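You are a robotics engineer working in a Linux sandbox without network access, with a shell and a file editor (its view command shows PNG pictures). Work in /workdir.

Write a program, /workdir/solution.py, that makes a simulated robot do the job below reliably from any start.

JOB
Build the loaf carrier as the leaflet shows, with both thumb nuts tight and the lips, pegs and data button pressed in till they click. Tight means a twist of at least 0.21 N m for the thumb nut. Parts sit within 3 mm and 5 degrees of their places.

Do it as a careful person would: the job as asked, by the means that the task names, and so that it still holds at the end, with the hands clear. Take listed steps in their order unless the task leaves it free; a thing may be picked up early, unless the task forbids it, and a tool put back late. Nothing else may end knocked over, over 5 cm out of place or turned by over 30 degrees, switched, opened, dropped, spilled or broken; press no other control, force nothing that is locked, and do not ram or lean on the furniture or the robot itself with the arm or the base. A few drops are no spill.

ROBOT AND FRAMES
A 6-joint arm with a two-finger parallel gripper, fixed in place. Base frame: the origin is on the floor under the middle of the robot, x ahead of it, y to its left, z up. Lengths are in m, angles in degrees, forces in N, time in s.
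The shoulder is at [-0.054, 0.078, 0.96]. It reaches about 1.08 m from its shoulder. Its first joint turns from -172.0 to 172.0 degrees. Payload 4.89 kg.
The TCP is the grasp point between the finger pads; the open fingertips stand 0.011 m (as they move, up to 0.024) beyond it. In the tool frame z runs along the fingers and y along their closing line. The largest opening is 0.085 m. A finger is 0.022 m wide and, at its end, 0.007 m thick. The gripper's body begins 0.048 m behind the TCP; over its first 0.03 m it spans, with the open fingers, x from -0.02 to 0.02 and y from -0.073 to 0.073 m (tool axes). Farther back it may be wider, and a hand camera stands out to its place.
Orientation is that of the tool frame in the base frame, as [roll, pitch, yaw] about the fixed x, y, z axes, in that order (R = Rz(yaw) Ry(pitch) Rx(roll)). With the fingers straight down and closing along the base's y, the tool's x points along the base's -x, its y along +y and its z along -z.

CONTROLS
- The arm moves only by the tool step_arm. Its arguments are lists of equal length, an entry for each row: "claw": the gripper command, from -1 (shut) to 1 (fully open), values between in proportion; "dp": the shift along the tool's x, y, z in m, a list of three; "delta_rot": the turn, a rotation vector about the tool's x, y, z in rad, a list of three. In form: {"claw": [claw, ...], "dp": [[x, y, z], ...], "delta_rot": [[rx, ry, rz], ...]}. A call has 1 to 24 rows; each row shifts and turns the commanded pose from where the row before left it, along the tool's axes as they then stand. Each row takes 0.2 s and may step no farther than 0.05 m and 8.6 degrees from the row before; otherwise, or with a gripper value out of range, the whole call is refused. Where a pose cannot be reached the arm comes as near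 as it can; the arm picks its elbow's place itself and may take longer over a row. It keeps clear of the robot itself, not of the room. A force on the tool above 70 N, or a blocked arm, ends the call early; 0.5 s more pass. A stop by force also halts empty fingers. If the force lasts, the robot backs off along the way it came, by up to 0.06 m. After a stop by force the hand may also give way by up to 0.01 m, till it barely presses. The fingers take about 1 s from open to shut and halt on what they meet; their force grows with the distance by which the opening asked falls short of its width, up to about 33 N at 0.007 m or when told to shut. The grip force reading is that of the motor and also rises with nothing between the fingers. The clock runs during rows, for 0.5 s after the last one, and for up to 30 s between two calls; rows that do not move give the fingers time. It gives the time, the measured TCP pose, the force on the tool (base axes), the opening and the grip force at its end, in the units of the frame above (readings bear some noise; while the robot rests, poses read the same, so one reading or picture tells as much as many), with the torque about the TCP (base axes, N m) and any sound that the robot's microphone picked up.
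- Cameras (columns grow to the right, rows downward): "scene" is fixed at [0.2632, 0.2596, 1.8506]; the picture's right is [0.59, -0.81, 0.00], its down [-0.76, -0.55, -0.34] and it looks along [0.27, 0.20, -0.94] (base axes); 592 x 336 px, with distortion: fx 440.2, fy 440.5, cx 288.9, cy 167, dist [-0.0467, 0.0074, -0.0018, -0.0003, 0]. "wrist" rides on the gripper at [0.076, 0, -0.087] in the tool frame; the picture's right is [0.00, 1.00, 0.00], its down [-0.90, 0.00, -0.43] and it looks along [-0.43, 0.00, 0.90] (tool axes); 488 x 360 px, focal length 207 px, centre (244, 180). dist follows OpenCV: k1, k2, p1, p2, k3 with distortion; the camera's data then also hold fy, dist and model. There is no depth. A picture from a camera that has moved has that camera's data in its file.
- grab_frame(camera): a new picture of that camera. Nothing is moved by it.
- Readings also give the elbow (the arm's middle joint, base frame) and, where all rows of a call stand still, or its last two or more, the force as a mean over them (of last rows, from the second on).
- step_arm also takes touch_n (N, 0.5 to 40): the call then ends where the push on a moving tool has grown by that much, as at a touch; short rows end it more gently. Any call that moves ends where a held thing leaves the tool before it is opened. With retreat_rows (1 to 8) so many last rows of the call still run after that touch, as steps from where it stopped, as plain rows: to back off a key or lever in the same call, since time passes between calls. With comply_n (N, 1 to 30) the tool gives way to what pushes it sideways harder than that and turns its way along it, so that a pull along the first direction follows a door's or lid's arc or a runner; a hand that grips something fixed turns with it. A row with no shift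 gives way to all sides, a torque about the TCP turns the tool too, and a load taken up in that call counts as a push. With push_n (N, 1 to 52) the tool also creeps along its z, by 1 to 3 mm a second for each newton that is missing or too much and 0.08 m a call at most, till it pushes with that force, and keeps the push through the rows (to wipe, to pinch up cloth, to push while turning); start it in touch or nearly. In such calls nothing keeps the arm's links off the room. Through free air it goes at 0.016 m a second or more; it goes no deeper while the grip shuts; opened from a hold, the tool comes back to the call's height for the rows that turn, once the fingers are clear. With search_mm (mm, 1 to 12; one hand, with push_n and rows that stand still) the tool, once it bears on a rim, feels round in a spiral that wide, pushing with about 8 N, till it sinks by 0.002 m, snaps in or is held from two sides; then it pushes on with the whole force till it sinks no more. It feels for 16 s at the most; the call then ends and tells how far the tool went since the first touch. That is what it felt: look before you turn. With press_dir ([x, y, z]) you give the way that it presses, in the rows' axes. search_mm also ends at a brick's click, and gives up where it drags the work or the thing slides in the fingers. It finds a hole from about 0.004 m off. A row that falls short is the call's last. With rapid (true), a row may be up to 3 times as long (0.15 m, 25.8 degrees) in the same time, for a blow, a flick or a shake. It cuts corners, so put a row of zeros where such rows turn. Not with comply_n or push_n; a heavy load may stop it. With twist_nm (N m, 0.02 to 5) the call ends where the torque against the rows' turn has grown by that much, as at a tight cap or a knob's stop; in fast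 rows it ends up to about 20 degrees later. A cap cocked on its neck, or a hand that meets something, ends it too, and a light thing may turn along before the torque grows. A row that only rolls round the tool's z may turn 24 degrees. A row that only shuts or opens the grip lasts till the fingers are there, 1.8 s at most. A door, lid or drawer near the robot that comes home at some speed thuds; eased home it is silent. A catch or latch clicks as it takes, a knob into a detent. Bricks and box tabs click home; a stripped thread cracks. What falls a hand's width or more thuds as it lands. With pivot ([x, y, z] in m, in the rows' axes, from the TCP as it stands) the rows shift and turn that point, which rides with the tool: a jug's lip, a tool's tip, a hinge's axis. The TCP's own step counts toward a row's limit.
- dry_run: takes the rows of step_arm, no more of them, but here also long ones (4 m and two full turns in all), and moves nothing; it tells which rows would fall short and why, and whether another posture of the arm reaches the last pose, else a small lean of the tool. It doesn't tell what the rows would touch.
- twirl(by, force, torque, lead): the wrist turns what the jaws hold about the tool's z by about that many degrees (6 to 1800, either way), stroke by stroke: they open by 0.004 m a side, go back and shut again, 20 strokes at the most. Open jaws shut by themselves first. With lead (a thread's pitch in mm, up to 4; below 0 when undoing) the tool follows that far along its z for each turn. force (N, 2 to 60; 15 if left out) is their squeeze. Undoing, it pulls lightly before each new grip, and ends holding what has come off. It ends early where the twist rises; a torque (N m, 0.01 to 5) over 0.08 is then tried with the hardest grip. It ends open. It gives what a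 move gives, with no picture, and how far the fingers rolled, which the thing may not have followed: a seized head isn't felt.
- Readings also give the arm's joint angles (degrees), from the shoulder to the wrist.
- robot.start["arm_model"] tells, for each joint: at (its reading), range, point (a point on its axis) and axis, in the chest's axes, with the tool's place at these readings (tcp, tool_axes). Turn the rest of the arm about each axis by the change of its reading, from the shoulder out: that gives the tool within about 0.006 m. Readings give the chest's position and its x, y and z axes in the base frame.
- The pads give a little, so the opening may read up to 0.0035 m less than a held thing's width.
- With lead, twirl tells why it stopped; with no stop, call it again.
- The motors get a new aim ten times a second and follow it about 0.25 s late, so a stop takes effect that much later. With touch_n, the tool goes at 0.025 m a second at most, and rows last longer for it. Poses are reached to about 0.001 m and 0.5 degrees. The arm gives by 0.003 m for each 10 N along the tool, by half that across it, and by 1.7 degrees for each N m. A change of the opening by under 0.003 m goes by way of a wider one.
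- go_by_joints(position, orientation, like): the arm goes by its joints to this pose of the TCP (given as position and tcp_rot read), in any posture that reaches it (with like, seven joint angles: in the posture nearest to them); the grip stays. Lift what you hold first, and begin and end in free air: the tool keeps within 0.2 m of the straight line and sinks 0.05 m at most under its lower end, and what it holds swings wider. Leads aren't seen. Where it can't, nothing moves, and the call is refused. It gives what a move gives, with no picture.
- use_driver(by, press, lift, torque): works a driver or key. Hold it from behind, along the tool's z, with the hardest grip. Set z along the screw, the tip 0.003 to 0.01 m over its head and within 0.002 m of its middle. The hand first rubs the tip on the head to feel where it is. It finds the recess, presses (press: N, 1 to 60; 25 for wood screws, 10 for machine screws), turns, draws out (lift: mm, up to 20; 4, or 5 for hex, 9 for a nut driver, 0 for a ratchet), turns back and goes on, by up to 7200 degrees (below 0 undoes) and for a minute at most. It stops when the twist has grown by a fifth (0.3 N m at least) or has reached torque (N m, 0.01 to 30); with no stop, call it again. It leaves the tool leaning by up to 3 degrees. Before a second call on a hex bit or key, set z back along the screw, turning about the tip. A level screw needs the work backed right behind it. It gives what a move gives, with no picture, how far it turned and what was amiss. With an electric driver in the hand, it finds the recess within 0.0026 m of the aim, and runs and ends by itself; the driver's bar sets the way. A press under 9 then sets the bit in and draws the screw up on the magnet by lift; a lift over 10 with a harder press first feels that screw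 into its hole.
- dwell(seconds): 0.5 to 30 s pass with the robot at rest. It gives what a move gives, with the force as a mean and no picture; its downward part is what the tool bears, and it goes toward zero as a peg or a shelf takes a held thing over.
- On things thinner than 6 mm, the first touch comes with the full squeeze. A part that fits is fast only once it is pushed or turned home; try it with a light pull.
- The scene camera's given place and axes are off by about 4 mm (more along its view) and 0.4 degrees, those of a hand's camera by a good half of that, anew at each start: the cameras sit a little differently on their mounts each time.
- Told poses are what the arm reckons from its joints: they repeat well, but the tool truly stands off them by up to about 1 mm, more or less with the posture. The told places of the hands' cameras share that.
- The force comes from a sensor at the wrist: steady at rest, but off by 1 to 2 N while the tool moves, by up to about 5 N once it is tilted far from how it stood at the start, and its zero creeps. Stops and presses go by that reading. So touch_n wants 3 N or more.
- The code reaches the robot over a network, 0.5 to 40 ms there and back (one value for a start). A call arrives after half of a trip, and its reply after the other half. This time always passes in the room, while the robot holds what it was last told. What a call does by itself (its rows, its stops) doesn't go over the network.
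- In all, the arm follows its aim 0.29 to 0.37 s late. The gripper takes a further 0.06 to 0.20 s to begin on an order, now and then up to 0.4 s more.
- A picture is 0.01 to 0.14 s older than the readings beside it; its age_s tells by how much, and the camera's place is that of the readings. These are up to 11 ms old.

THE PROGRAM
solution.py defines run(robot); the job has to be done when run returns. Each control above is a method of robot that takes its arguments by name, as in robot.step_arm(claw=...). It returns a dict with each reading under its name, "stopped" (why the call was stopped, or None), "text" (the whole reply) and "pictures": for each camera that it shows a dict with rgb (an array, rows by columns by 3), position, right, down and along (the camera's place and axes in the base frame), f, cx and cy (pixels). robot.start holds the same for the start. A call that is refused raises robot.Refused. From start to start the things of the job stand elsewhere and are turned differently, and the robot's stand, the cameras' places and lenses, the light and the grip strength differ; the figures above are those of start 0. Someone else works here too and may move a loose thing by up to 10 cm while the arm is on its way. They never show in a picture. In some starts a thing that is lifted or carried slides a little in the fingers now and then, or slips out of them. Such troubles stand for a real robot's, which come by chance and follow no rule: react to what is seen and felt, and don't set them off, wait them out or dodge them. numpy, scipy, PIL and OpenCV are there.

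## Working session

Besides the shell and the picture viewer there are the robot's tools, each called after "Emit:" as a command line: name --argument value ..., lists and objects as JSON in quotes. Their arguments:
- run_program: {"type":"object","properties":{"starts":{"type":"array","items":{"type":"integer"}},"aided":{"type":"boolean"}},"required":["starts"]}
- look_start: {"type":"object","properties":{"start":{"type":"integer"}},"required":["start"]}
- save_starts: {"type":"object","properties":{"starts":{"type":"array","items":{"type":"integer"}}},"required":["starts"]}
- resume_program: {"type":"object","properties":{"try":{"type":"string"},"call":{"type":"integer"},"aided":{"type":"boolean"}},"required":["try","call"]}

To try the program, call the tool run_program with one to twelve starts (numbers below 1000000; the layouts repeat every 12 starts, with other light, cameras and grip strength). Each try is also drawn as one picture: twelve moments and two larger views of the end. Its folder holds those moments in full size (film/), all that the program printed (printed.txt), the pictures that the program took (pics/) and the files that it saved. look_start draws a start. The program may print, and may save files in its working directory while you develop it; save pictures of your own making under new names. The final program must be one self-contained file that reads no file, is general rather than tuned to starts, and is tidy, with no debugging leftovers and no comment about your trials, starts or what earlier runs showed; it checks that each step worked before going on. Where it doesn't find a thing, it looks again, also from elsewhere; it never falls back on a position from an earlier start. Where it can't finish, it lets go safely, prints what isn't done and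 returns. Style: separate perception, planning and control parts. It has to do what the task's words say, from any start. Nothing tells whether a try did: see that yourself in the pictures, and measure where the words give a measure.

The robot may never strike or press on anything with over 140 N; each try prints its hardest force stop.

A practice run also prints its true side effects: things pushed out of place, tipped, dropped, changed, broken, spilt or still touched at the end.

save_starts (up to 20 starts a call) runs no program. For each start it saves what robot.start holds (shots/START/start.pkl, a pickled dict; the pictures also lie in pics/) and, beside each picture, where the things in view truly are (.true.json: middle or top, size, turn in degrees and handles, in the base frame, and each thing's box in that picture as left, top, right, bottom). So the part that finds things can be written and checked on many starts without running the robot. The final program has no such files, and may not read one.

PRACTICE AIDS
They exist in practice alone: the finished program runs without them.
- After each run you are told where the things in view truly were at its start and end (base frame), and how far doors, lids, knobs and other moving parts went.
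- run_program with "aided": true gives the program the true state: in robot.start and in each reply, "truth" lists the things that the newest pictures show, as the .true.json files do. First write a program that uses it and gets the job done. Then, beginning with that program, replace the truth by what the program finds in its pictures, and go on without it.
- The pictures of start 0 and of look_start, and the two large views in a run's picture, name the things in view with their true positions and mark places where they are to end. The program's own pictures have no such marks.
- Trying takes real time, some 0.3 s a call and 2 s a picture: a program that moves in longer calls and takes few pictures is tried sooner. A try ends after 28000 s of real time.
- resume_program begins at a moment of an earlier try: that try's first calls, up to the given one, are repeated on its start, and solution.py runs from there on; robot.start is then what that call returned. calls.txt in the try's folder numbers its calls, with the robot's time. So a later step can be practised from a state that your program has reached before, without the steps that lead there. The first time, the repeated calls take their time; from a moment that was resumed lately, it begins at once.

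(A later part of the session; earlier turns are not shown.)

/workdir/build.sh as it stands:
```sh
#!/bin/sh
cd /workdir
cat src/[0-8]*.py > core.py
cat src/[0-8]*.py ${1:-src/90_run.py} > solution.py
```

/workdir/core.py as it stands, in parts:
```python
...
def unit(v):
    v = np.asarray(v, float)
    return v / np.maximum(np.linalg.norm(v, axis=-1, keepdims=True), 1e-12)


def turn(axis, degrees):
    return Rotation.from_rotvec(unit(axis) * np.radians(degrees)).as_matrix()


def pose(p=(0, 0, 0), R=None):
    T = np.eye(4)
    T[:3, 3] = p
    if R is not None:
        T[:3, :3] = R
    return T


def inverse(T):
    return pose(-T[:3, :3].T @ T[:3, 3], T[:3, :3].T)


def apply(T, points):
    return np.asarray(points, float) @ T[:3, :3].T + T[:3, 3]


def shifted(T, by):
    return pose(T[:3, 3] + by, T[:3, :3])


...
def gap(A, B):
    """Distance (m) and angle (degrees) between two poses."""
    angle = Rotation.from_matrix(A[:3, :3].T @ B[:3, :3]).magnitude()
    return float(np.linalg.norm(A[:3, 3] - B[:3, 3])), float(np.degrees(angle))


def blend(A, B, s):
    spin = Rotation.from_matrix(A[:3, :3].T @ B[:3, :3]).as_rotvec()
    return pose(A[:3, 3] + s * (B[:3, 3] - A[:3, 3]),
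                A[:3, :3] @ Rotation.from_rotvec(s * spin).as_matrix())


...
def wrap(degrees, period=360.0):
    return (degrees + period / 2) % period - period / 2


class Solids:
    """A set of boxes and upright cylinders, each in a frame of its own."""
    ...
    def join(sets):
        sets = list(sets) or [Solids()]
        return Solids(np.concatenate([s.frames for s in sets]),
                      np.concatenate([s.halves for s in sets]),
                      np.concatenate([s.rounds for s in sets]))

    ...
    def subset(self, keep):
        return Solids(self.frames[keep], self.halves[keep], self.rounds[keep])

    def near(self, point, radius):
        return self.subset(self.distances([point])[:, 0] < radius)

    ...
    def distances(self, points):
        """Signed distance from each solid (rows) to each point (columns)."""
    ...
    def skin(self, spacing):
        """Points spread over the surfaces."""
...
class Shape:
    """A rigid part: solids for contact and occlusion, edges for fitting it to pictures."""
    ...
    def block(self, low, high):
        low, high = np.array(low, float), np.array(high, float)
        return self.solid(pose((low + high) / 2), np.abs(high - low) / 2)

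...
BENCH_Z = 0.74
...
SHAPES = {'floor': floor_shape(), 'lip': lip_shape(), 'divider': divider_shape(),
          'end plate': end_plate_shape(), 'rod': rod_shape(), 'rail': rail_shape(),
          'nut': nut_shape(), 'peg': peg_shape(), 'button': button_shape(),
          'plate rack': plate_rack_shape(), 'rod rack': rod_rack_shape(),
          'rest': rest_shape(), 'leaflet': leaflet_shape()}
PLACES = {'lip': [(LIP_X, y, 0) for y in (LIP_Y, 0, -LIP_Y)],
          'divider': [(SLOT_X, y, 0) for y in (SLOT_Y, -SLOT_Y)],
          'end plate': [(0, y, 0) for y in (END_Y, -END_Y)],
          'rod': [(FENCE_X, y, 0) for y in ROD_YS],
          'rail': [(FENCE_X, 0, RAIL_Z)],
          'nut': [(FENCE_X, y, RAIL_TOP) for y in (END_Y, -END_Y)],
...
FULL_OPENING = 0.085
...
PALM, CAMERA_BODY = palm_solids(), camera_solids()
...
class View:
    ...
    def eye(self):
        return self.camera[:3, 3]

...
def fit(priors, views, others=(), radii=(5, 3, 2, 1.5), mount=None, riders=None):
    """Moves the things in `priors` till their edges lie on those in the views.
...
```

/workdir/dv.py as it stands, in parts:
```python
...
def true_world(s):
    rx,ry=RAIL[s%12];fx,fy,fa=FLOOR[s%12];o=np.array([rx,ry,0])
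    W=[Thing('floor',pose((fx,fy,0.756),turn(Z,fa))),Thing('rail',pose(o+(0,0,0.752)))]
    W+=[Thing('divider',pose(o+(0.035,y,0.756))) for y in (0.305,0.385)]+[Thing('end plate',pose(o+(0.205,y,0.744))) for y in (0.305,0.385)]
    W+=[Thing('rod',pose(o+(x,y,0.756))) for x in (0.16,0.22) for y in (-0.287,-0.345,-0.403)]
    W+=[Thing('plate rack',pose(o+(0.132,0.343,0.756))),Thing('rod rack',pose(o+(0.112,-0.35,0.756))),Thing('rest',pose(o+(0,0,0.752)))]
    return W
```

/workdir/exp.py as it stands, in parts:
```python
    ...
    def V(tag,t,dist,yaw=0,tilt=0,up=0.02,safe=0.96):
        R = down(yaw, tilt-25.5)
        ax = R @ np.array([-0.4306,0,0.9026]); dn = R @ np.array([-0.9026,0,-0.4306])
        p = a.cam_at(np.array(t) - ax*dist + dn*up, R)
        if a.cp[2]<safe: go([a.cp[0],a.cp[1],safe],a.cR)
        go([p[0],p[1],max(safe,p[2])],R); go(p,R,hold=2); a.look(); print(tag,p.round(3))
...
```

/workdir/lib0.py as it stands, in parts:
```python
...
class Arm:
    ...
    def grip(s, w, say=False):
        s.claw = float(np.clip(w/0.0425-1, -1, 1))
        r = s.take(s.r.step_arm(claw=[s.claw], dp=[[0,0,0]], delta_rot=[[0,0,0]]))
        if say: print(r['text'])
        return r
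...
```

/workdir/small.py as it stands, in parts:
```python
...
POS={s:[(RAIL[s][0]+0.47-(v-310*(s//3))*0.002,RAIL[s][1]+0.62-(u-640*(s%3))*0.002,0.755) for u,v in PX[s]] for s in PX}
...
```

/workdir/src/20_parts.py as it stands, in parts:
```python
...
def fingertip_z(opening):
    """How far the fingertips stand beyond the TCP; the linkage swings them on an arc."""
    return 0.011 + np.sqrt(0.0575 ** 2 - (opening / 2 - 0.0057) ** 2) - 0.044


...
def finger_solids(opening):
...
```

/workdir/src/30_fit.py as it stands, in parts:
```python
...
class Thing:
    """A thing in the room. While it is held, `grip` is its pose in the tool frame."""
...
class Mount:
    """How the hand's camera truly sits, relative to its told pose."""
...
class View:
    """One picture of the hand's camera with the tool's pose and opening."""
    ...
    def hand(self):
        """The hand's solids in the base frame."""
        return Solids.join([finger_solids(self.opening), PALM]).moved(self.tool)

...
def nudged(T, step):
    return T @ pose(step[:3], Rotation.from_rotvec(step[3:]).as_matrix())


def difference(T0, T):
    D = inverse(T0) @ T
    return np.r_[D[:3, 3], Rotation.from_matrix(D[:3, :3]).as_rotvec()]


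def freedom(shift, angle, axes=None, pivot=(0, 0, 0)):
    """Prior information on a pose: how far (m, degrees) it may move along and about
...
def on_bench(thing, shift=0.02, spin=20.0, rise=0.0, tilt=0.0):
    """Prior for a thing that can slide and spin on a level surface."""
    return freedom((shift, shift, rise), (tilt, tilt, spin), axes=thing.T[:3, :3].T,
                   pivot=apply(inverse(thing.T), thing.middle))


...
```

View /workdir/v/a.png

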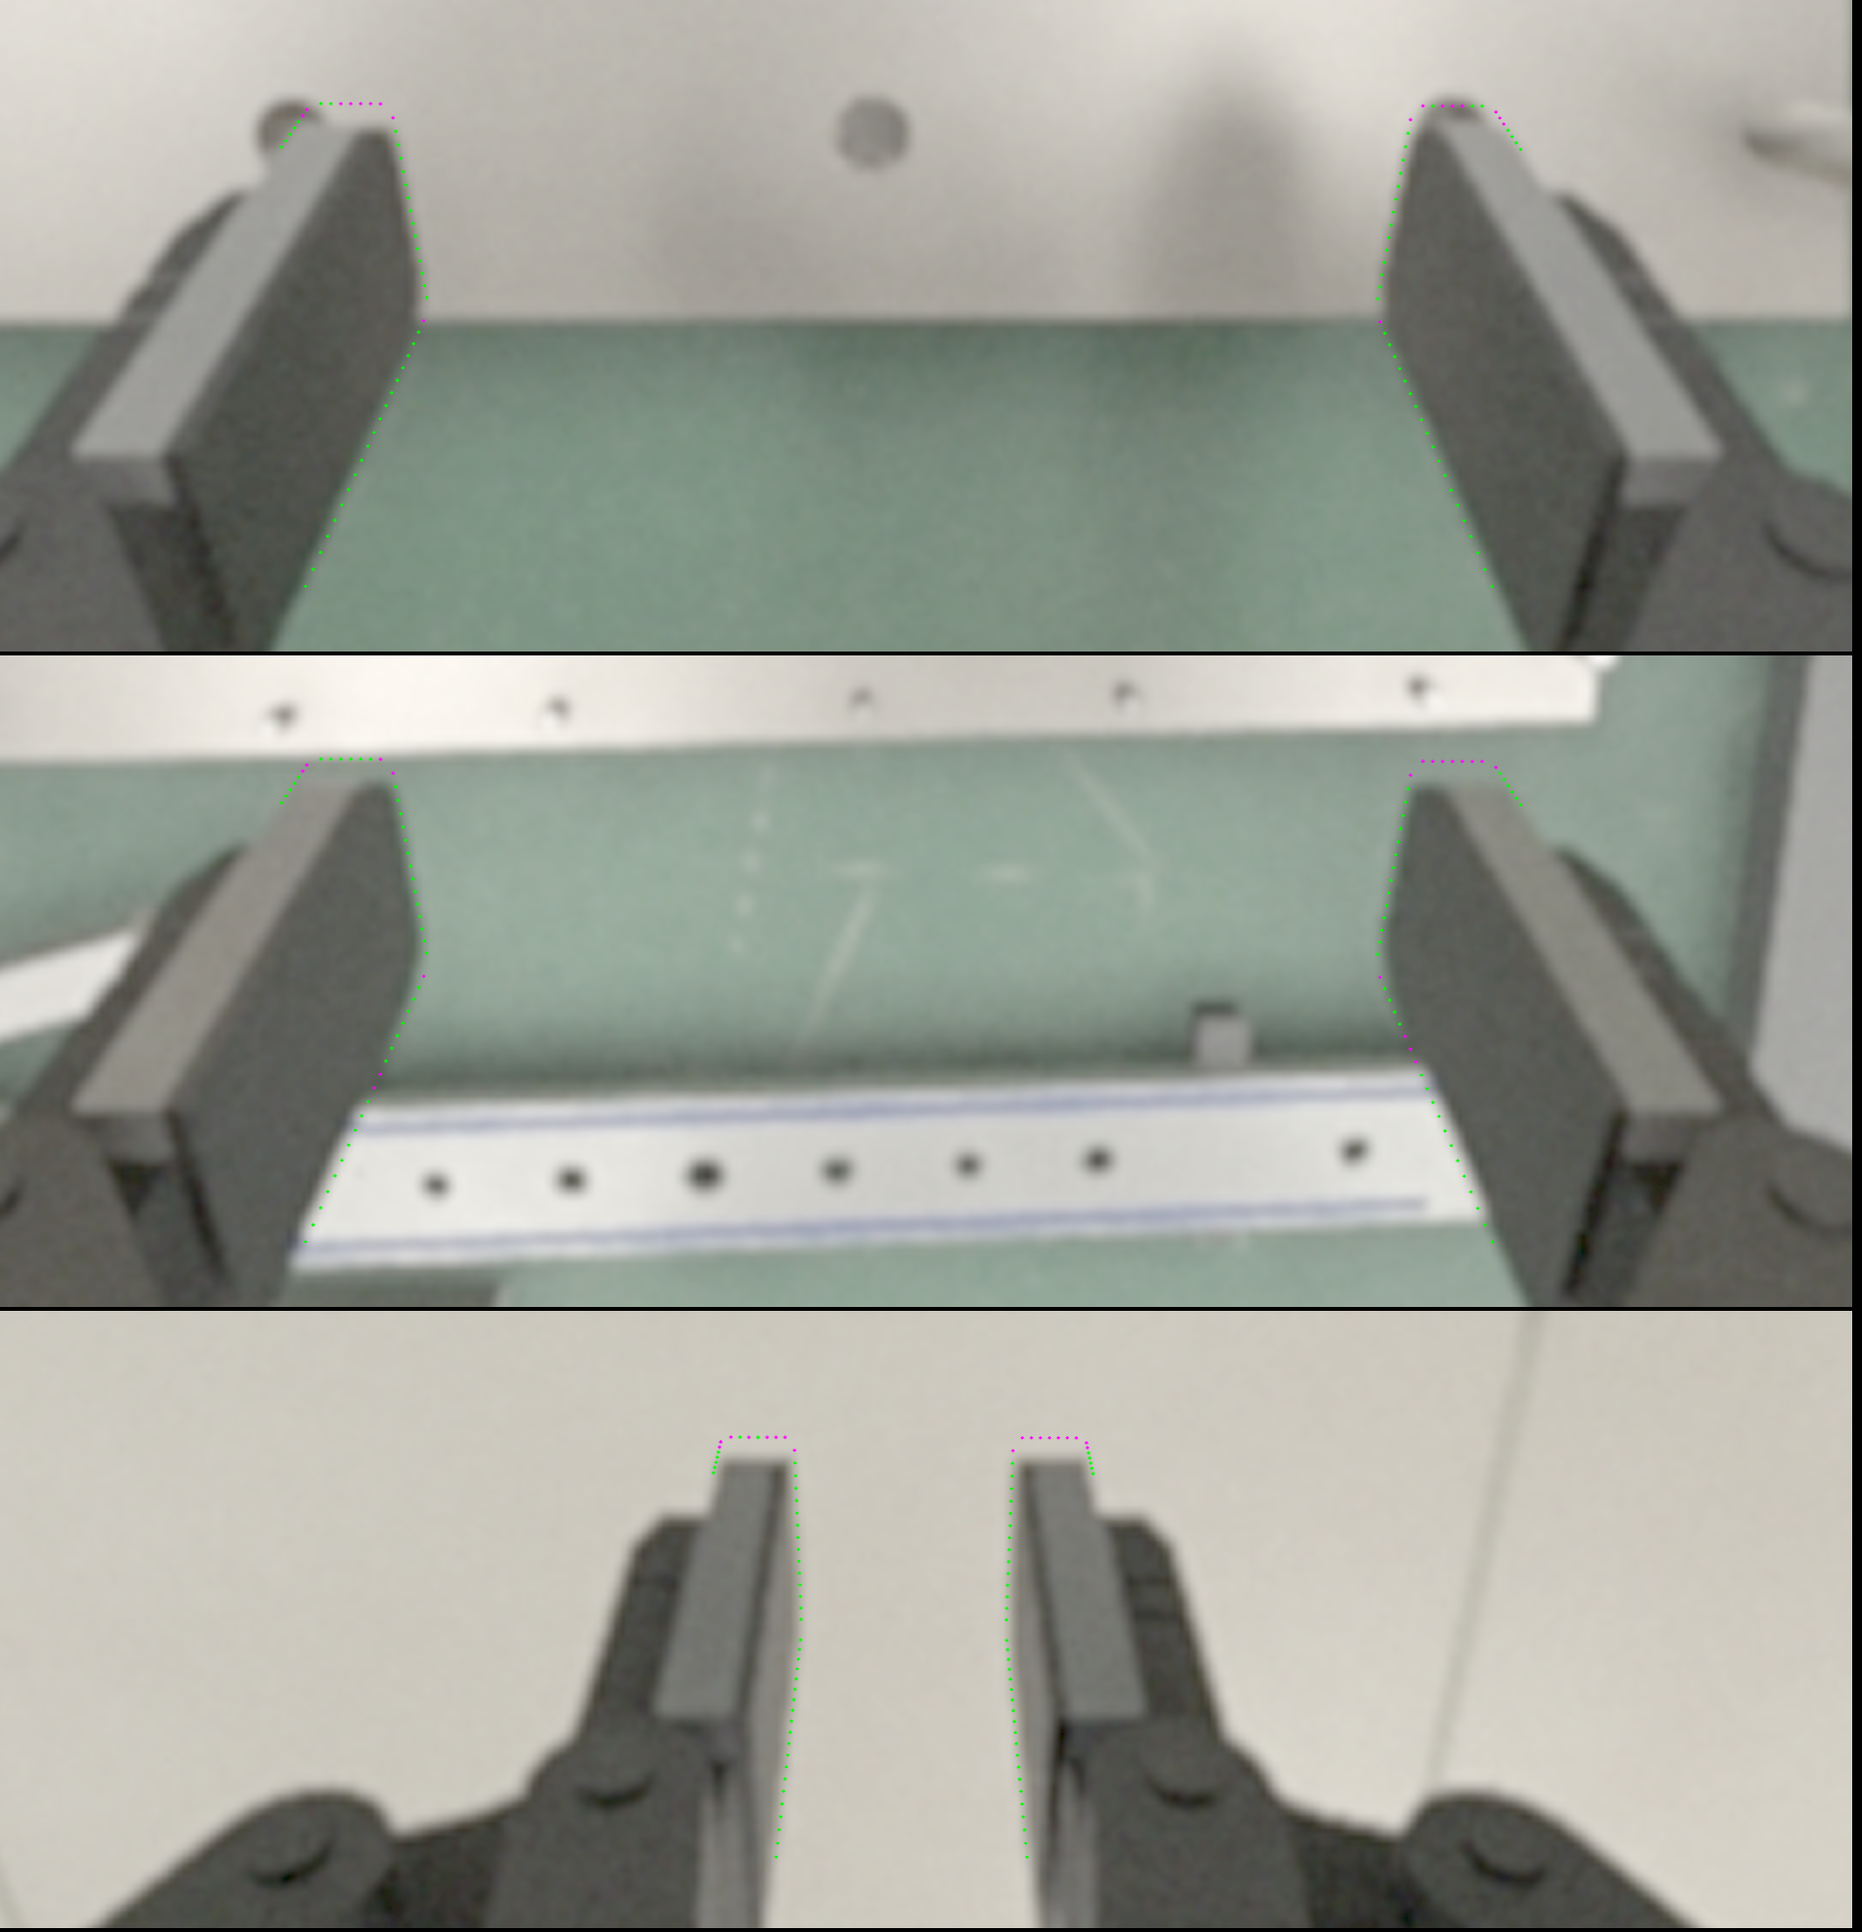

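```bash
cd /workdir && head -26 runs/006_start9/printed.txt; head -c 600 runs/006_start9/calls.txt; python - <<'E'
import pickle
st=pickle.load(open('shots/9/start.pkl','rb')); print(st.keys()); print(st['text']); print({k:v for k,v in st['pictures']['wrist'].items() if k!='rgb'})
E
```

```text
arrive dp [-0.5  0.  -0.7] dr [-0.3  0.2  0. ] [0.7, 0.2, -0.1] 2.3
dwell dp [ 0.2  0.4 -0.8] dr [-0.1  0.1  0. ] [0.1, 0.3, 0.2] 3.3
dwell dp [ 0.2  0.3 -0.8] dr [-0.1  0.1  0. ] [0.0, 0.5, -0.1] 4.3
dwell dp [ 0.2  0.3 -0.8] dr [-0.1  0.1  0. ] [-0.1, 0.4, 0.0] 5.3
[0.0005, 0, 0] dp [ 0.7 -0.5 -0.6] dr [-0.1  0.1  0. ] [0.1, 0.0, -0.2] 6.2
[0.0005, 0, 0] dp [ 0.2 -0.5 -0.6] dr [-0.1  0.1  0. ] [-0.3, 0.4, 0.0] 7.1
[-0.0005, 0, 0] dp [ 0.7 -0.5 -0.6] dr [-0.1  0.1  0. ] [-0.2, -0.1, -0.2] 8.0
[-0.0005, 0, 0] dp [ 1.2 -0.5 -0.6] dr [-0.1  0.1  0. ] [-0.5, 0.5, -0.1] 8.8
[0, 0.0005, 0] dp [ 0.3 -0.1 -0.5] dr [-0.1  0.1  0. ] [-0.5, 0.2, -0.5] 9.7
[0, 0.0005, 0] dp [ 0.4 -0.7 -0.4] dr [-0.1  0.1  0. ] [-0.7, 0.2, -0.7] 10.6
[0, -0.001, 0] dp [ 0.4  0.3 -0.4] dr [-0.1  0.1  0. ] [-0.4, 0.0, -0.5] 11.5
[0, 0, -0.001] dp [ 0.3  0.3 -0.4] dr [-0.1  0.1  0. ] [-0.4, 0.1, 0.2] 12.3
[0, 0, 0.001] dp [ 0.2  0.3 -0.6] dr [-0.1  0.1  0. ] [-0.4, 0.8, 0.3] 13.2
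[0, 0, -0.03] dp [ 0.2 -0.5 -0.2] dr [-0.1  0.1  0. ] [-0.1, 0.2, 0.7] 14.1
[0.03, 0, 0] dp [ 0.1 -0.5 -0.2] dr [-0.1  0.2  0. ] [-1.0, -0.2, -0.2] 15.0
[0, 0.03, 0] dp [ 0.6 -0.2 -0.2] dr [-0.2  0.1  0. ] [-0.5, -0.3, 0.1] 15.8
[0, -0.03, 0] dp [ 0.5 -0.2 -0.2] dr [ 0.   0.1 -0. ] [-0.4, 0.9, -0.6] 16.7
(0.3, 0) dp [ 0.6 -0.1 -0.3] dr [-0.1  0.1 -0.3] [-0.2, 1.0, 0.1] 17.6
(0.3, 0.3) dp [ 0.6 -0.1 -0.3] dr [-0.1  0.4 -0.3] [-0.9, 0.8, 0.0] 18.5
(0, 0) dp [ 0.6 -0.1 -0.3] dr [-0.1  0.1  0. ] [-0.6, 0.9, -0.2] 19.3
(30, 0) dp [ 0.6 -0.1 -0.3] dr [-0.05  0.09  0.  ] [-0.6, 0.4, 0.0] 20.8
(30, 20) dp [ 0.9 -0.3 -0.2] dr [0.08 0.05 0.03] [-1.2, -0.9, 0.6] 22.1
(0, 0) dp [ 0.3 -0.2 -0.6] dr [-0.2  0.1 -0.1] [-0.2, -0.2, 0.6] 23.9
floor [0.632 0.12  0.881]
floorL [0.632 0.22  0.801]
floorR [0.632 0.02  0.801]
1 2.3 s step_arm
2 3.3 s dwell
3 4.3 s dwell
4 5.3 s dwell
5 6.2 s step_arm
6 7.1 s step_arm
7 8.0 s step_arm
8 8.8 s step_arm
9 9.7 s step_arm
10 10.6 s step_arm
11 11.5 s step_arm
12 12.3 s step_arm
13 13.2 s step_arm
14 14.1 s step_arm
15 15.0 s step_arm
16 15.8 s step_arm
17 16.7 s step_arm
18 17.6 s step_arm
19 18.5 s step_arm
20 19.3 s step_arm
21 20.8 s step_arm
22 22.1 s step_arm
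23 23.9 s step_arm
24 25.3 s step_arm
25 26.8 s step_arm
26 26.8 s grab_frame
27 27.9 s step_arm
28 29.2 s step_arm
29 31.1 s step_arm
30 31.1 s grab_frame
31 32.6 s step_arm
32 34.4 s step_arm
33 36.3 s step_dict_keys(['stopped', 'text', 't', 'position', 'tcp_rot', 'force', 'torque', 'width', 'grip_force', 'joint angles', 'elbow', 'chest position', 'chest axes', 'pictures', 'arm_model'])
t: 0.0
position: [0.4264, -0.1929, 1.0838]
tcp_rot: [180.0, -0.1, -180.0]
force: [0.0, 0.0, 0.0]
torque: [0.0, 0.0, 0.0]
width: 0.0851
grip_force: 0.0
joint angles: [-46.6, -13.2, 0.0, 110.2, 97.0, 90.1, -46.6]
elbow: [-0.002, 0.0751, 1.374]
chest position: [-0.0, 0.0, 0.96]
chest axes: [[1.0, 0.0004, 0.0], [-0.0004, 1.0, 0.0], [0.0, 0.0, 1.0]]
{'position': array([ 0.3512, -0.1927,  1.1702]), 'right': array([-8.e-04,  1.e+00, -0.e+00]), 'down': array([9.039e-01, 7.000e-04, 4.279e-01]), 'along': array([ 4.279e-01,  3.000e-04, -9.039e-01]), 'f': 206.6, 'cx': 244.0, 'cy': 180.0, 'age_s': 0.124}
```

```bash
cd /workdir && cat > src/50_reach.py <<'E'
# ======================================================================
# Planning, part 1: what the arm can reach and where it can pass
# ======================================================================

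class Chain:
    """Closed-form kinematics of the arm, in the elbow-up posture that it starts in."""

    ELBOW_FOLD = 150.0      # folded further, or with the wrist nearer the column than ...
    COLUMN_ROOM = 0.13      # ... this, the arm meets itself

    def __init__(self, start):
        model = start['arm_model']
        real = [i for i, axis in enumerate(model['axis']) if any(axis)]
        points, axes = np.array(model['point'])[real], unit(np.array(model['axis'])[real])
        across = lambda d: np.linalg.norm(d - (d @ axes[1]) * axes[1])
        self.base = points[0] + start['chest position']
        self.upper, self.fore = across(points[2] - points[1]), across(points[3] - points[2])
        self.offset = (points[4] - points[0]) @ axes[1]
        self.wrist = (points[4] - points[5]) @ axes[4]
        self.hand = (model['tcp'] - points[4]) @ axes[5]
        limits = np.array(model['range'])[real] + (4.0, -4.0)
        limits[2, 1], limits[4] = self.ELBOW_FOLD, (20.0, 160.0)
        self.limits = np.radians(limits)

    @staticmethod
    def _plane(q1):
        """The unit vectors along and across the arm's plane."""
        c, s = np.cos(q1), np.sin(q1)
        return np.stack([c, s, 0 * c], -1), np.stack([-s, c, 0 * c], -1)

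    def joints(self, poses):
        """Joint angles for tool poses, and the reach to spare (negative: not reachable)."""
        poses = np.reshape(poses, (-1, 4, 4))
        dot = lambda a, b: (a * b).sum(axis=1)
        x, z = poses[:, :3, 0], poses[:, :3, 2]
        centre = poses[:, :3, 3] - self.hand * z - self.base
        radius = np.maximum(np.hypot(centre[:, 0], centre[:, 1]), self.offset)
        q1 = np.arctan2(centre[:, 1], centre[:, 0]) - np.arcsin(self.offset / radius)
        u, v = self._plane(q1)
        n = unit(np.cross(z, v))
        out, up = dot(centre - self.wrist * n, u), (centre - self.wrist * n)[:, 2]
        far = np.hypot(out, up)
        q3 = np.arccos(np.clip((far ** 2 - self.upper ** 2 - self.fore ** 2)
                               / (2 * self.upper * self.fore), -1, 1))
        q2 = np.arctan2(out, up) - np.arctan2(self.fore * np.sin(q3),
                                              self.upper + self.fore * np.cos(q3))
        q4 = wrap(q2 + q3 - np.arctan2(dot(n, u), n[:, 2]), 2 * np.pi) + np.pi / 2
        q5 = np.arccos(np.clip(dot(z, v), -1, 1))
        q6 = np.arctan2(-dot(x, np.cross(z, n)), -dot(x, n))
        q = np.stack([q1, q2, q3, q4, q5, q6], 1)
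        inside = (q > self.limits[:, 0]) & (q < self.limits[:, 1])
        inside[:, 2] = q3 < self.limits[2, 1]
        fine = inside.all(axis=1) & (out > self.COLUMN_ROOM)
        return q, np.where(fine, self.upper + self.fore - far, -1.0)

    def spare(self, poses):
        return self.joints(poses)[1]

    def _links(self, q):
        u, v = self._plane(q[:, 0])
        way = lambda a: np.sin(a)[:, None] * u + np.cos(a)[:, None] * Z
        pitch = q[:, 1] + q[:, 2] - q[:, 3] + np.pi / 2
        elbow = self.base + self.upper * way(q[:, 1])
        end = elbow + self.fore * way(q[:, 1] + q[:, 2])
        z = np.sin(q[:, 4:5]) * way(pitch + np.pi / 2) + np.cos(q[:, 4:5]) * v
        return elbow, end, v, way(pitch), z

    def poses(self, q):
        _, end, v, n, z = self._links(q)
        x = -np.cos(q[:, 5:]) * n - np.sin(q[:, 5:]) * np.cross(z, n)
        T = np.tile(np.eye(4), (len(q), 1, 1))
        T[:, :3, :3] = np.stack([x, np.cross(z, x), z], 2)
        T[:, :3, 3] = end + self.offset * v + self.wrist * n + self.hand * z
        return T

    BALL = 0.052

    def balls(self, q):
        """Centres of balls that cover the forearm and the wrist."""
        elbow, end, v, n, z = self._links(q)
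        centre = end + self.offset * v + self.wrist * n
        chain = [elbow + s * (end - elbow) for s in np.linspace(0.3, 1, 7)]
        chain += [end + s * v for s in (-0.02, 0.05, 0.1, 0.15)]
        chain += [centre + s * n for s in (-0.125, -0.05, 0.02)]
        chain += [centre + s * z for s in (-0.025, 0.03, 0.07)]
        return np.stack(chain, 1)


class Cloud:
    """Points on a moving body, in bundles so that the far ones are dismissed at once."""

    def __init__(self, points, cell=0.025):
        self.points = points
        self.label = np.unique(np.floor(points / cell), axis=0, return_inverse=True)[1].ravel()
        count = np.bincount(self.label)
        self.centres = np.stack([np.bincount(self.label, c) / count for c in points.T], 1)
        self.radii = np.zeros(len(count))
        np.maximum.at(self.radii, self.label,
                      np.linalg.norm(points - self.centres[self.label], axis=1))
        self.middle = points.mean(axis=0)
        self.size = np.linalg.norm(points - self.middle, axis=1).max()

    def clearance(self, T, solids, enough):
        """The least distance to the solids with the body at T, capped at `enough`."""
        solids = solids.near(apply(T, self.middle), self.size + enough)
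        close = solids.distances(apply(T, self.centres)) - self.radii < enough
        if not close.any():
            return enough
        points = apply(T, self.points[close.any(axis=0)[self.label]])
        return min(enough, solids.subset(close.any(axis=1)).distance(points).min())


@lru_cache(maxsize=64)
def _hand_cloud(opening):
    fingers = finger_solids(opening)
    slim = fingers.frames[:, 2, 3] > fingertip_z(opening) - 0.03
    return Cloud(np.vstack([fingers.subset(slim).skin(0.004), fingers.subset(~slim).skin(0.007),
                            PALM.skin(0.009), CAMERA_BODY.skin(0.007)]))


def hand_cloud(opening):
    return _hand_cloud(round(float(opening), 3))


@lru_cache(maxsize=None)
def part_cloud(kind):
    return Cloud(SHAPES[kind].solids.skin(0.005))


BENCH = Shape().block((-1, -2, BENCH_Z - 0.5), (2, 2, BENCH_Z)).solids
LEAST_SPARE = 0.004


class Space:
    """The free space for the hand, with a given opening and load, among some things."""

    def __init__(self, chain, things, opening, load=None):
        self.chain, self.hand, self.load = chain, hand_cloud(opening), load
        self.solids = Solids.join([BENCH] + [t.solids() for t in things if t is not load])

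    def clearance(self, tool, enough, with_load=True):
        q, spare = self.chain.joints(tool)
        if spare[0] < 0:
            return -1.0
        arm = self.solids.distance(self.chain.balls(q)[0]).min() - self.chain.BALL
        least = min(arm, self.hand.clearance(tool, self.solids, enough))
        if self.load is not None and with_load:
            cloud = part_cloud(self.load.kind)
            least = min(least, cloud.clearance(tool @ self.load.grip, self.solids, enough))
        return least

    def passes(self, path, wanted):
        order = np.argsort(np.arange(len(path)) % 4, kind='stable')
        return all(self.clearance(path[i], wanted + 1e-4) >= wanted for i in order)

    @staticmethod
    def line(start, goal, step=0.008):
        distance, angle = gap(start, goal)
        count = int(max(distance / step, angle / 3, 1)) + 1
        return [blend(start, goal, s) for s in np.linspace(0, 1, count + 1)[1:]]

    def arc(self, start, goal):
        """The way on which all joints turn evenly."""
        (a, b), _ = self.chain.joints([start, goal])
        count = int(max(np.abs(b - a) @ (0.8, 0.6, 0.5, 0.3, 0.3, 0.2) / 0.012,
                        np.degrees(np.abs(b - a).max()) / 3)) + 2
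        return list(self.chain.poses(a + np.linspace(0, 1, count + 1)[1:-1, None] * (b - a))) + [goal]

    def raised(self, tool, level):
        """The pose lifted to a level, and drawn in or out as far as the arm's reach asks."""
        inward = unit((self.chain.base - tool[:3, 3]) * (1, 1, 0))
        for by in itertools.chain(np.arange(0, 0.3, 0.01), np.arange(0, -0.2, -0.02)):
            T = shifted(tool, (level - tool[2, 3]) * Z + by * inward)
            if self.chain.spare(T)[0] > min(0.012, self.chain.spare(tool)[0]) - 1e-6:
                return T
        return None

    def route(self, start, goal):
        """Poses from start to goal: up, across and down again. None if there is no way."""
        near_ends = [min(0.005, self.clearance(T, 0.006) - 0.001) for T in (start, goal)]
        distance, angle = gap(start, goal)
        if distance < 0.07 and angle < 40 and self.passes(self.line(start, goal), min(near_ends)):
            return self.line(start, goal)
        for wanted, rise in itertools.product((0.03, 0.012), np.arange(0, 0.3, 0.035)):
            level = max(start[2, 3], goal[2, 3]) + rise
            a, b = self.raised(start, level), self.raised(goal, level)
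            if a is None or b is None:
                continue
            up, across, down = self.line(start, a), self.arc(a, b), self.line(b, goal)
            if (self.passes([a] + across, wanted) and self.passes(up, near_ends[0])
                    and self.passes(down, near_ends[1])):
                return up + across + down
        return None


def facing(yaw, lean=0.0):
    """The tool's orientation with the fingers down and leaning toward `yaw`;
    the camera rides on the opposite side."""
    return turn(Z, yaw) @ turn(Y, -lean) @ np.diag([-1.0, 1.0, -1.0])


E
cat > src/70_arm.py <<'E'
# ======================================================================
# Control, part 1: the arm
# ======================================================================

class Trouble(Exception):
    """A step has not gone as planned."""


class Arm:
    """Turns poses into rows, and keeps track of the pose that the arm has been told."""

    def __init__(self, robot):
        self.robot = robot
        self.heard = []
        self._read(robot.start)
        self.aim = self.tool
        self.claw = -1.0 if self.squeeze > 8 else self._claw(self.opening)

    @staticmethod
    def _claw(opening):
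        return float(np.clip(2 * opening / FULL_OPENING - 1, -1, 1))

    def _read(self, reply):
        R = Rotation.from_euler('xyz', reply['tcp_rot'], degrees=True).as_matrix()
        self.tool = pose(reply['position'], R)
        self.force = np.array(reply.get('mean force', reply['force']), float)
        self.torque = np.array(reply['torque'], float)
        self.opening, self.squeeze = reply['width'], reply['grip_force']
        self.text = reply['text']
        self.stop = reply['stopped'] or ('out of reach' if 'out of reach' in self.text else None)
        self.reply = reply
        return self.stop

    def _rows(self, poses):
        shifts, turns, last = [], [], self.aim
        for T in poses:
            step = difference(last, T)
            shifts.append(step[:3].tolist())
            turns.append(step[3:].tolist())
            last = T
        return {'claw': [self.claw] * len(poses), 'dp': shifts, 'delta_rot': turns}

    def _thinned(self, path, stride):
        """As few poses of a dense path as the rows allow, with a gentle start and end."""
        rows, last = [], self.aim
        for i, T in enumerate(path):
            to_go = gap(T, path[-1])[0]
            limit = min(stride, 0.012 * (len(rows) + 1), 0.012 + 0.5 * to_go)
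            ahead = gap(last, path[i + 1]) if i + 1 < len(path) else (np.inf, np.inf)
            if ahead[0] > limit or ahead[1] > 8.4:
                rows.append(T)
                last = T
        return rows

    def run(self, poses, **options):
        """Runs one row per pose. Returns why the arm stopped early, or None."""
        for i in range(0, len(poses), 24):
            chunk = poses[i:i + 24]
            if self._read(self.robot.step_arm(**self._rows(chunk), **options)):
                self.aim = self.tool
                return self.stop
            self.aim = chunk[-1]
        if 'push_n' in options or 'comply_n' in options:
            self.aim = self.tool
        return None

    def follow(self, path, stride=0.045, rest=2, **options):
        rows = self._thinned(path, stride)
        return self.run(rows + rows[-1:] * rest, **options)

    def straight(self, goal, step=0.01, rest=0, **options):
        distance, angle = gap(self.aim, goal)
        count = int(max(distance / step, angle / 6)) + 1
        rows = [blend(self.aim, goal, s) for s in np.linspace(0, 1, count + 1)[1:]]
        return self.run(rows + rows[-1:] * rest, **options)

    def still(self, rows=2, **options):
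        return self.run([self.aim] * rows, **options)

    def settle(self, goal, within=0.0003, degrees=0.2, tries=4):
        """Corrects the aim till the measured pose is at the goal; the joints stick a little."""
        for _ in range(tries):
            distance, angle = gap(self.tool, goal)
            if distance < within and angle < degrees:
                break
            self.straight(nudged(self.aim, 0.8 * difference(self.tool, goal)), rest=2)

    def set_opening(self, opening):
        self.claw = self._claw(opening)
        self.still(1)

    def shut(self):
        self.claw = -1.0
        self.still(1)


E
cat > t3.py <<'E'
from dv import *
import pickle,time
st=pickle.load(open('shots/9/start.pkl','rb')); c=Chain(st)
print(c.base,c.upper,c.fore,c.offset,c.wrist,c.hand)
def P(p,r): return pose(p,Rotation.from_euler('xyz',r,degrees=True).as_matrix())
for p,r,j in [(st['position'],st['tcp_rot'],st['joint angles']),([0.3764,-0.1263,0.9503],[-179.7,44.7,180],[-84.7,-53.1,0.0,158.3,110.8,45.6,-82.3]),([0.7001,-0.0868,0.8644],[-179.7,24.5,90.0],[-10.8,31.5,0.0,97.3,133.3,114.1,78.2])]:
    T=P(p,r);q,s=c.joints(T);print(np.degrees(q).round(1),j,s,gap(c.poses(q)[0],T))
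W=true_world(9); sp=Space(c,W,0.03)
t=time.time(); r=sp.route(pose((0.4,-0.3,0.8),facing(0)),pose((0.5,0.6,0.8),facing(90,20))); print(len(r),time.time()-t,max(T[2,3] for T in r),len(sp.hand.points),len(sp.hand.centres))
E
./build.sh /dev/null; python t3.py
```

```text
[0.06 0.   0.96] 0.42503083379042217 0.39201094368922823 0.13402369158505584 0.09993752698789182 0.24204865272246548
[[-46.6 -13.2 110.2  96.9  90.1 -46.6]] [-46.6, -13.2, 0.0, 110.2, 97.0, 90.1, -46.6] [0.34870475] (5.551115123125783e-17, 7.104759272171898e-15)
[[-84.7 -53.1 158.3 110.8  45.6 -82.3]] [-84.7, -53.1, 0.0, 158.3, 110.8, 45.6, -82.3] [-1.] (1.2412670766236366e-16, 5.9273912919683484e-15)
[[-10.8  31.5  97.3 133.4 114.1  78.2]] [-10.8, 31.5, 0.0, 97.3, 133.3, 114.1, 78.2] [0.27656239] (1.576213700060856e-16, 1.4531832120854876e-14)
225 0.11639785766601562 0.9873908890321822 2848 118
```

```bash
cd /workdir && python - <<'E'
import json,glob
from small import POS
import numpy as np
L={}
for s in range(12):
    th=[]
    for f in glob.glob(f'shots/{s}/pics/*.true.json'): th+=json.load(open(f))['things']
    lips={tuple(t['centre'][:2]):t['yaw'] for t in th if t['name']=='lip strip'}
    L[s]=[(x,y,a) for (x,y),a in lips.items()]
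    print(s,L[s],np.round(POS[s],3)[:,:2].tolist())
open('oracle.txt','w').write('LIPS=%r\nSMALL=%r\n'%(L,{s:np.round(POS[s],3)[:,:2].tolist() for s in POS}))
E
cat > lab.py <<'E'
import pickle, os
def show(t):
    T=t.T if t.grip is None else t.grip
    return '%s %s %s sup %.2f n %d'%(t.kind,(T[:3,3]*1000).round(1),Rotation.from_matrix(T[:3,:3]).as_euler('xyz',True).round(2),t.support,getattr(t,'seen',0))
def mshow(m): d=difference(np.eye(4),m.error); return 'mount %s %s'%((d[:3]*1000).round(2),np.degrees(d[3:]).round(3))
RAIL={0:(0.455,0.425),1:(0.555,0.375),2:(0.455,0.425),3:(0.505,0.375),4:(0.555,0.375),5:(0.455,0.425),6:(0.555,0.425),7:(0.455,0.375),8:(0.455,0.475),9:(0.405,0.125),10:(0.405,0.425),11:(0.405,0.425)}
FLOOR={0:(.656,.44,1),1:(.752,.403,1),2:(.65,.425,0),3:(.714,.358,1),4:(.75,.375,0),5:(.654,.462,-1),6:(.75,.406,1),7:(.65,.375,0),8:(.634,.498,2),9:(.581,.12,0),10:(.628,.431,4),11:(.636,.37,0)}
def oracle(s):
    s%=12
    rx,ry=RAIL[s];fx,fy,fa=FLOOR[s];o=np.array([rx,ry,0])
    W=[Thing('floor',pose((fx,fy,0.756),turn(Z,fa))),Thing('rail',pose(o+(0,0,0.752)))]
    W+=[Thing('divider',pose(o+(0.035,y,0.756))) for y in (0.305,0.385)]+[Thing('end plate',pose(o+(0.205,y,0.744))) for y in (0.305,0.385)]
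    W+=[Thing('rod',pose(o+(x,y,0.756))) for x in (0.16,0.22) for y in (-0.287,-0.345,-0.403)]
    W+=[Thing('plate rack',pose(o+(0.132,0.343,0.756))),Thing('rod rack',pose(o+(0.112,-0.35,0.756))),Thing('rest',pose(o+(0,0,0.752)))]
    W+=[Thing('lip',pose((x,y,0.74),turn(Z,a-90))) for x,y,a in LIPS[s]]
    W+=[Thing(k,pose((x,y,z))) for (x,y),(k,z) in zip(SMALL[s],[('nut',.74),('nut',.74),('peg',.747),('peg',.747),('button',.747)])]
    W+=[Thing('leaflet',pose(o+(0.33,0.03,0.74)))]
    return W
class Lab:
    def __init__(s,robot,start):
        s.r=robot; s.a=Arm(robot); s.m=Mount(); s.W=oracle(start); s.V=[]; s.load=None
        s.c=Chain(pickle.loads(START)); s.floor=s.W[0]
        st=pickle.loads(START); p=st['wrist']
        s.cit=inverse(pose(st['position'],Rotation.from_euler('xyz',st['tcp_rot'],degrees=True).as_matrix()))@pose(p['position'],Rotation.from_matrix(np.stack([p[k] for k in ('right','down','along')],1)).as_matrix())
    def of(s,k): return [t for t in s.W if t.kind==k]
    def say(s,tag):
        r=s.a.reply
        extra=[l for l in r['text'].split('\n') if not l.startswith(('t:','position','tcp_rot','force:','torque','width','grip_f','joint','elbow','chest','mean f'))]
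        print('%-10s t%.1f'%(tag,r['t']),(s.a.tool[:3,3]*1000).round(1),r['tcp_rot'],'F',s.a.force.round(1),'T',r['torque'],'w%.1f g%.1f'%(r['width']*1000,r['grip_force']),*extra)
    def go(s,T):
        path=Space(s.c,s.W,s.a.opening,s.load).route(s.a.aim,T)
        assert path,'no route'
        if s.a.follow(path): s.say('STOP'); raise Trouble
    def look(s):
        p=s.r.grab_frame(camera='wrist')['pictures']['wrist']
        v=View(p,None,s.a.opening,s.m); v.tool=v.told@inverse(s.cit); s.V.append(v); return v
    def view(s,target,dist,yaw=0,tilt=0):
        R=facing(yaw,tilt-25.5); C=R@s.cit[:3,:3]
        T=pose(np.array(target)-C[:,2]*dist+0.12*dist*C[:,1]-R@s.cit[:3,3],R)
        if Space(s.c,s.W,s.a.opening,s.load).clearance(T,0.02)<0.012: print('skip view',target,yaw,tilt); return
        s.go(T); return s.look()
    def save(s,name):
        pickle.dump(([(t.kind,t.T,t.grip,t.state) for t in s.W],s.m.error,s.a.aim,s.a.claw),open(name,'wb'))
    def restore(s,name):
        W,s.m.error,s.a.aim,s.a.claw=pickle.loads(STATES[name])
        for t,(k,T,g,st) in zip(s.W,W):
            t.T,t.grip,t.state=T,g,st
            if g is not None: s.load=t
        s.a.aim=s.a.tool
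    def calibrate(s):
        F=s.floor.p+(-0.03,0,0)
        for dy,dist,yaw,tilt in [(-0.3,0.3,0,10),(-0.12,0.22,-90,25),(-0.1,0.2,0,0),(0,0.22,0,50),(0.1,0.2,0,25),(0.1,0.22,90,25),(0.3,0.3,60,30),(0,0.3,150,15),(0,0.3,-120,15),(0,0.35,0,0)]:
            s.view(F+(0,dy,0),dist,yaw,tilt)
        pr={t:on_bench(t,rise=0.002,tilt=0.2) for t in s.W if t.kind in('floor','rail','end plate','lip')}
        fit(pr,s.V,s.W,mount=s.m,radii=(5,3,2,2,1.5,1.5)); print(mshow(s.m))
        pr={t:on_bench(t,rise=0.001) for t in s.W if t.kind in('divider','rod','nut','peg','button')}
        fit(pr,s.V,s.W,radii=(6,4,3,2,1.5,1.5))
        for t in s.W: print(show(t))
    def refit(s,t,n=1,rise=0.0003):
        fit({t:on_bench(t,rise=rise,tilt=0.05)},s.V[-n:],s.W); print('refit',show(t))
    def inhand(s,t):
        print('was  ',show(t)); ax=t.grip[:3,:3].T
        fit({t:freedom((0.001,0.0005,0.0005),(0.3,2,0.3),axes=ax,pivot=apply(inverse(t.grip),(0,0,0.015)))},s.V[-1:],[w for w in s.W if w is t]); print('hand ',show(t))
    def pick(s,t,H,width,lift=0.05,spin=0,margin=0.016):
        s.a.set_opening(min(0.085,width+margin))
        G=lambda:t.T@pose(R=turn(Z,spin))@H
        s.go(G()@pose((0,0,-0.05))); s.look(); s.refit(t)
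        s.a.straight(G()@pose((0,0,-0.015)),rest=2); s.a.settle(G()@pose((0,0,-0.015))); s.say('above')
        s.a.straight(nudged(s.a.aim,np.r_[0,0,0.015,0,0,0]),0.005,rest=2); s.a.settle(G()); s.say('at'); s.a.shut(); s.say('shut'); s.a.still(3); s.say('shut')
        t.grip=inverse(s.a.tool)@t.T; s.load=t
        s.a.straight(shifted(s.a.aim,(0,0,lift)),0.006,rest=3); s.say('lifted'); s.look(); s.inhand(t)
    def release(s,T,margin=0.012,back=0.05):
        t=s.load; s.a.set_opening(min(0.085,s.a.opening+margin)); s.say('opened'); t.grip=None; t.T=T; s.load=None
        s.a.straight(s.a.aim@pose((0,0,-back)),rest=3); s.look()
        fit({t:freedom(0.003,3)},s.V[-1:],s.W); print('after',show(t),'| off',(difference(T,t.T)[:3]*1000).round(1),np.degrees(difference(T,t.T)[3:]).round(1))
def hold(anchor,closing,approach,width,bite):
    z,y=unit(approach),unit(closing)
    return pose(np.array(anchor)-z*(fingertip_z(width)-bite),np.stack([np.cross(y,z),y,z],1))
E
cat > labbuild.sh <<'E'
#!/bin/sh
# labbuild.sh START EXPFILE [state files...]
cd /workdir; S=$1; F=$2; shift; shift
python - "$S" "$@" > /tmp/pre.py <<'P'
import pickle,sys,os
st=pickle.load(open('shots/%s/start.pkl'%sys.argv[1],'rb'))
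d={k:st[k] for k in ('arm_model','chest position','position','tcp_rot')}; d['wrist']={k:list(map(float,st['pictures']['wrist'][k])) for k in ('position','right','down','along')}
print('START=%r'%pickle.dumps(d)); print('STATES=%r'%{os.path.basename(f):open(f,'rb').read() for f in sys.argv[2:]})
P
cat oracle.txt /tmp/pre.py lab.py $F > /tmp/run.py; ./build.sh /tmp/run.py
E
chmod +x labbuild.sh
cat > e1.py <<'E'
def run(robot):
    s=Lab(robot,7); a=s.a; s.calibrate(); s.save('cal.pkl')
    for lip,place in zip(sorted(s.of('lip'),key=lambda t:-t.p[1]),PLACES['lip']):
        H=hold((0,0,0.009),X,-Z,0.014,0.006)
        spin=max((0,180),key=lambda k:-abs(s.c.joints(lip.T@pose(R=turn(Z,k))@H)[0][0,5]))
        s.pick(lip,H,0.014,spin=spin)
        G=lambda k:s.floor.T@pose(place,turn(Z,k))
        k=min((0,180),key=lambda k:abs(s.c.joints(G(k)@inverse(lip.grip))[0][0,5]))
        s.go(shifted(G(k)@inverse(lip.grip),(0,0,0.04))); s.look(); s.inhand(lip); s.refit(s.floor,rise=0.001)
        T=shifted(G(k)@inverse(lip.grip),(0,0,0.015)); a.straight(T,rest=2); a.settle(T,0.0002,0.1); a.still(3); s.look(); s.say('over'); print('seat z',T[2,3]-0.015,'err',difference(T,a.tool).round(4))
        for i in range(9):
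            a.straight(shifted(a.aim,(0,0,-0.002)),rest=3); s.say('down %.1f'%((a.tool[2,3]-T[2,3]+0.015)*1000))
            if a.force[2]>12: break
        s.look()
        for f in (15,25,35):
            a.still(8,push_n=f); s.say('push%d %.1f'%(f,(a.tool[2,3]-T[2,3]+0.015)*1000))
        s.look(); a.straight(shifted(a.aim,(0,0,0.005)),rest=3); s.say('relief')
        s.release(G(k))
    s.save('lips.pkl')
E
./labbuild.sh 7 e1.py
```

```text
0 [(0.399, 0.695, -87.0), (0.486, 0.655, 2.0), (0.52, 0.299, 74.0)] [[0.731, 0.133], [0.423, 0.411], [0.611, 0.189], [0.633, -0.083], [0.769, 0.257]]
1 [(0.622, 0.502, -87.0), (0.883, 0.589, -84.0), (0.85, 0.217, 82.0)] [[0.865, 0.033], [0.703, -0.107], [0.829, 0.069], [0.617, -0.107], [0.831, 0.107]]
2 [(0.497, 0.901, -53.0), (0.612, 0.652, -177.0), (0.67, 0.183, 159.0)] [[0.623, -0.025], [0.401, 0.271], [0.403, 0.143], [0.419, 0.077], [0.555, 0.275]]
3 [(0.582, 0.521, -112.0), (0.814, 0.224, -91.0), (0.579, -0.127, -38.0)] [[0.543, 0.041], [0.447, 0.049], [0.835, 0.107], [0.811, -0.041], [0.611, 0.229]]
4 [(0.628, 0.617, 169.0), (0.617, 0.415, -66.0), (0.926, 0.126, -1.0)] [[0.821, -0.067], [0.515, 0.205], [0.489, 0.097], [0.491, 0.013], [0.537, -0.109]]
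5 [(0.522, 0.603, -83.0), (0.546, 0.329, -84.0), (0.838, 0.094, -50.0)] [[0.509, 0.073], [0.501, -0.071], [0.609, 0.187], [0.423, 0.071], [0.817, 0.005]]
6 [(0.836, 0.648, 176.0), (0.852, 0.441, 95.0), (0.617, 0.55, -81.0)] [[0.519, 0.143], [0.551, -0.019], [0.851, 0.107], [0.895, 0.003], [0.659, -0.053]]
7 [(0.532, 0.447, 74.0), (0.406, 0.475, 85.0), (0.529, -0.128, 176.0)] [[0.715, 0.059], [0.655, 0.133], [0.505, 0.203], [0.713, -0.129], [0.769, 0.343]]
8 [(0.514, 0.541, -98.0), (0.398, 0.597, -74.0), (0.519, 0.366, -69.0)] [[0.523, 0.335], [0.449, 0.009], [0.739, 0.339], [0.533, 0.267], [0.393, 0.153]]
9 [(0.655, 0.358, -172.0), (0.462, 0.259, -74.0), (0.356, 0.229, 88.0)] [[0.699, -0.119], [0.625, -0.123], [0.489, -0.369], [0.367, -0.287], [0.393, -0.127]]
10 [(0.358, 0.613, 85.0), (0.482, 0.406, -132.0), (0.365, 0.139, -72.0)] [[0.459, 0.267], [0.359, 0.293], [0.551, 0.173], [0.629, -0.073], [0.463, 0.211]]
11 [(0.502, 0.565, 94.0), (0.464, 0.477, -93.0), (0.531, 0.272, -98.0)] [[0.533, 0.379], [0.523, 0.233], [0.689, 0.099], [0.469, -0.089], [0.385, -0.043]]
```

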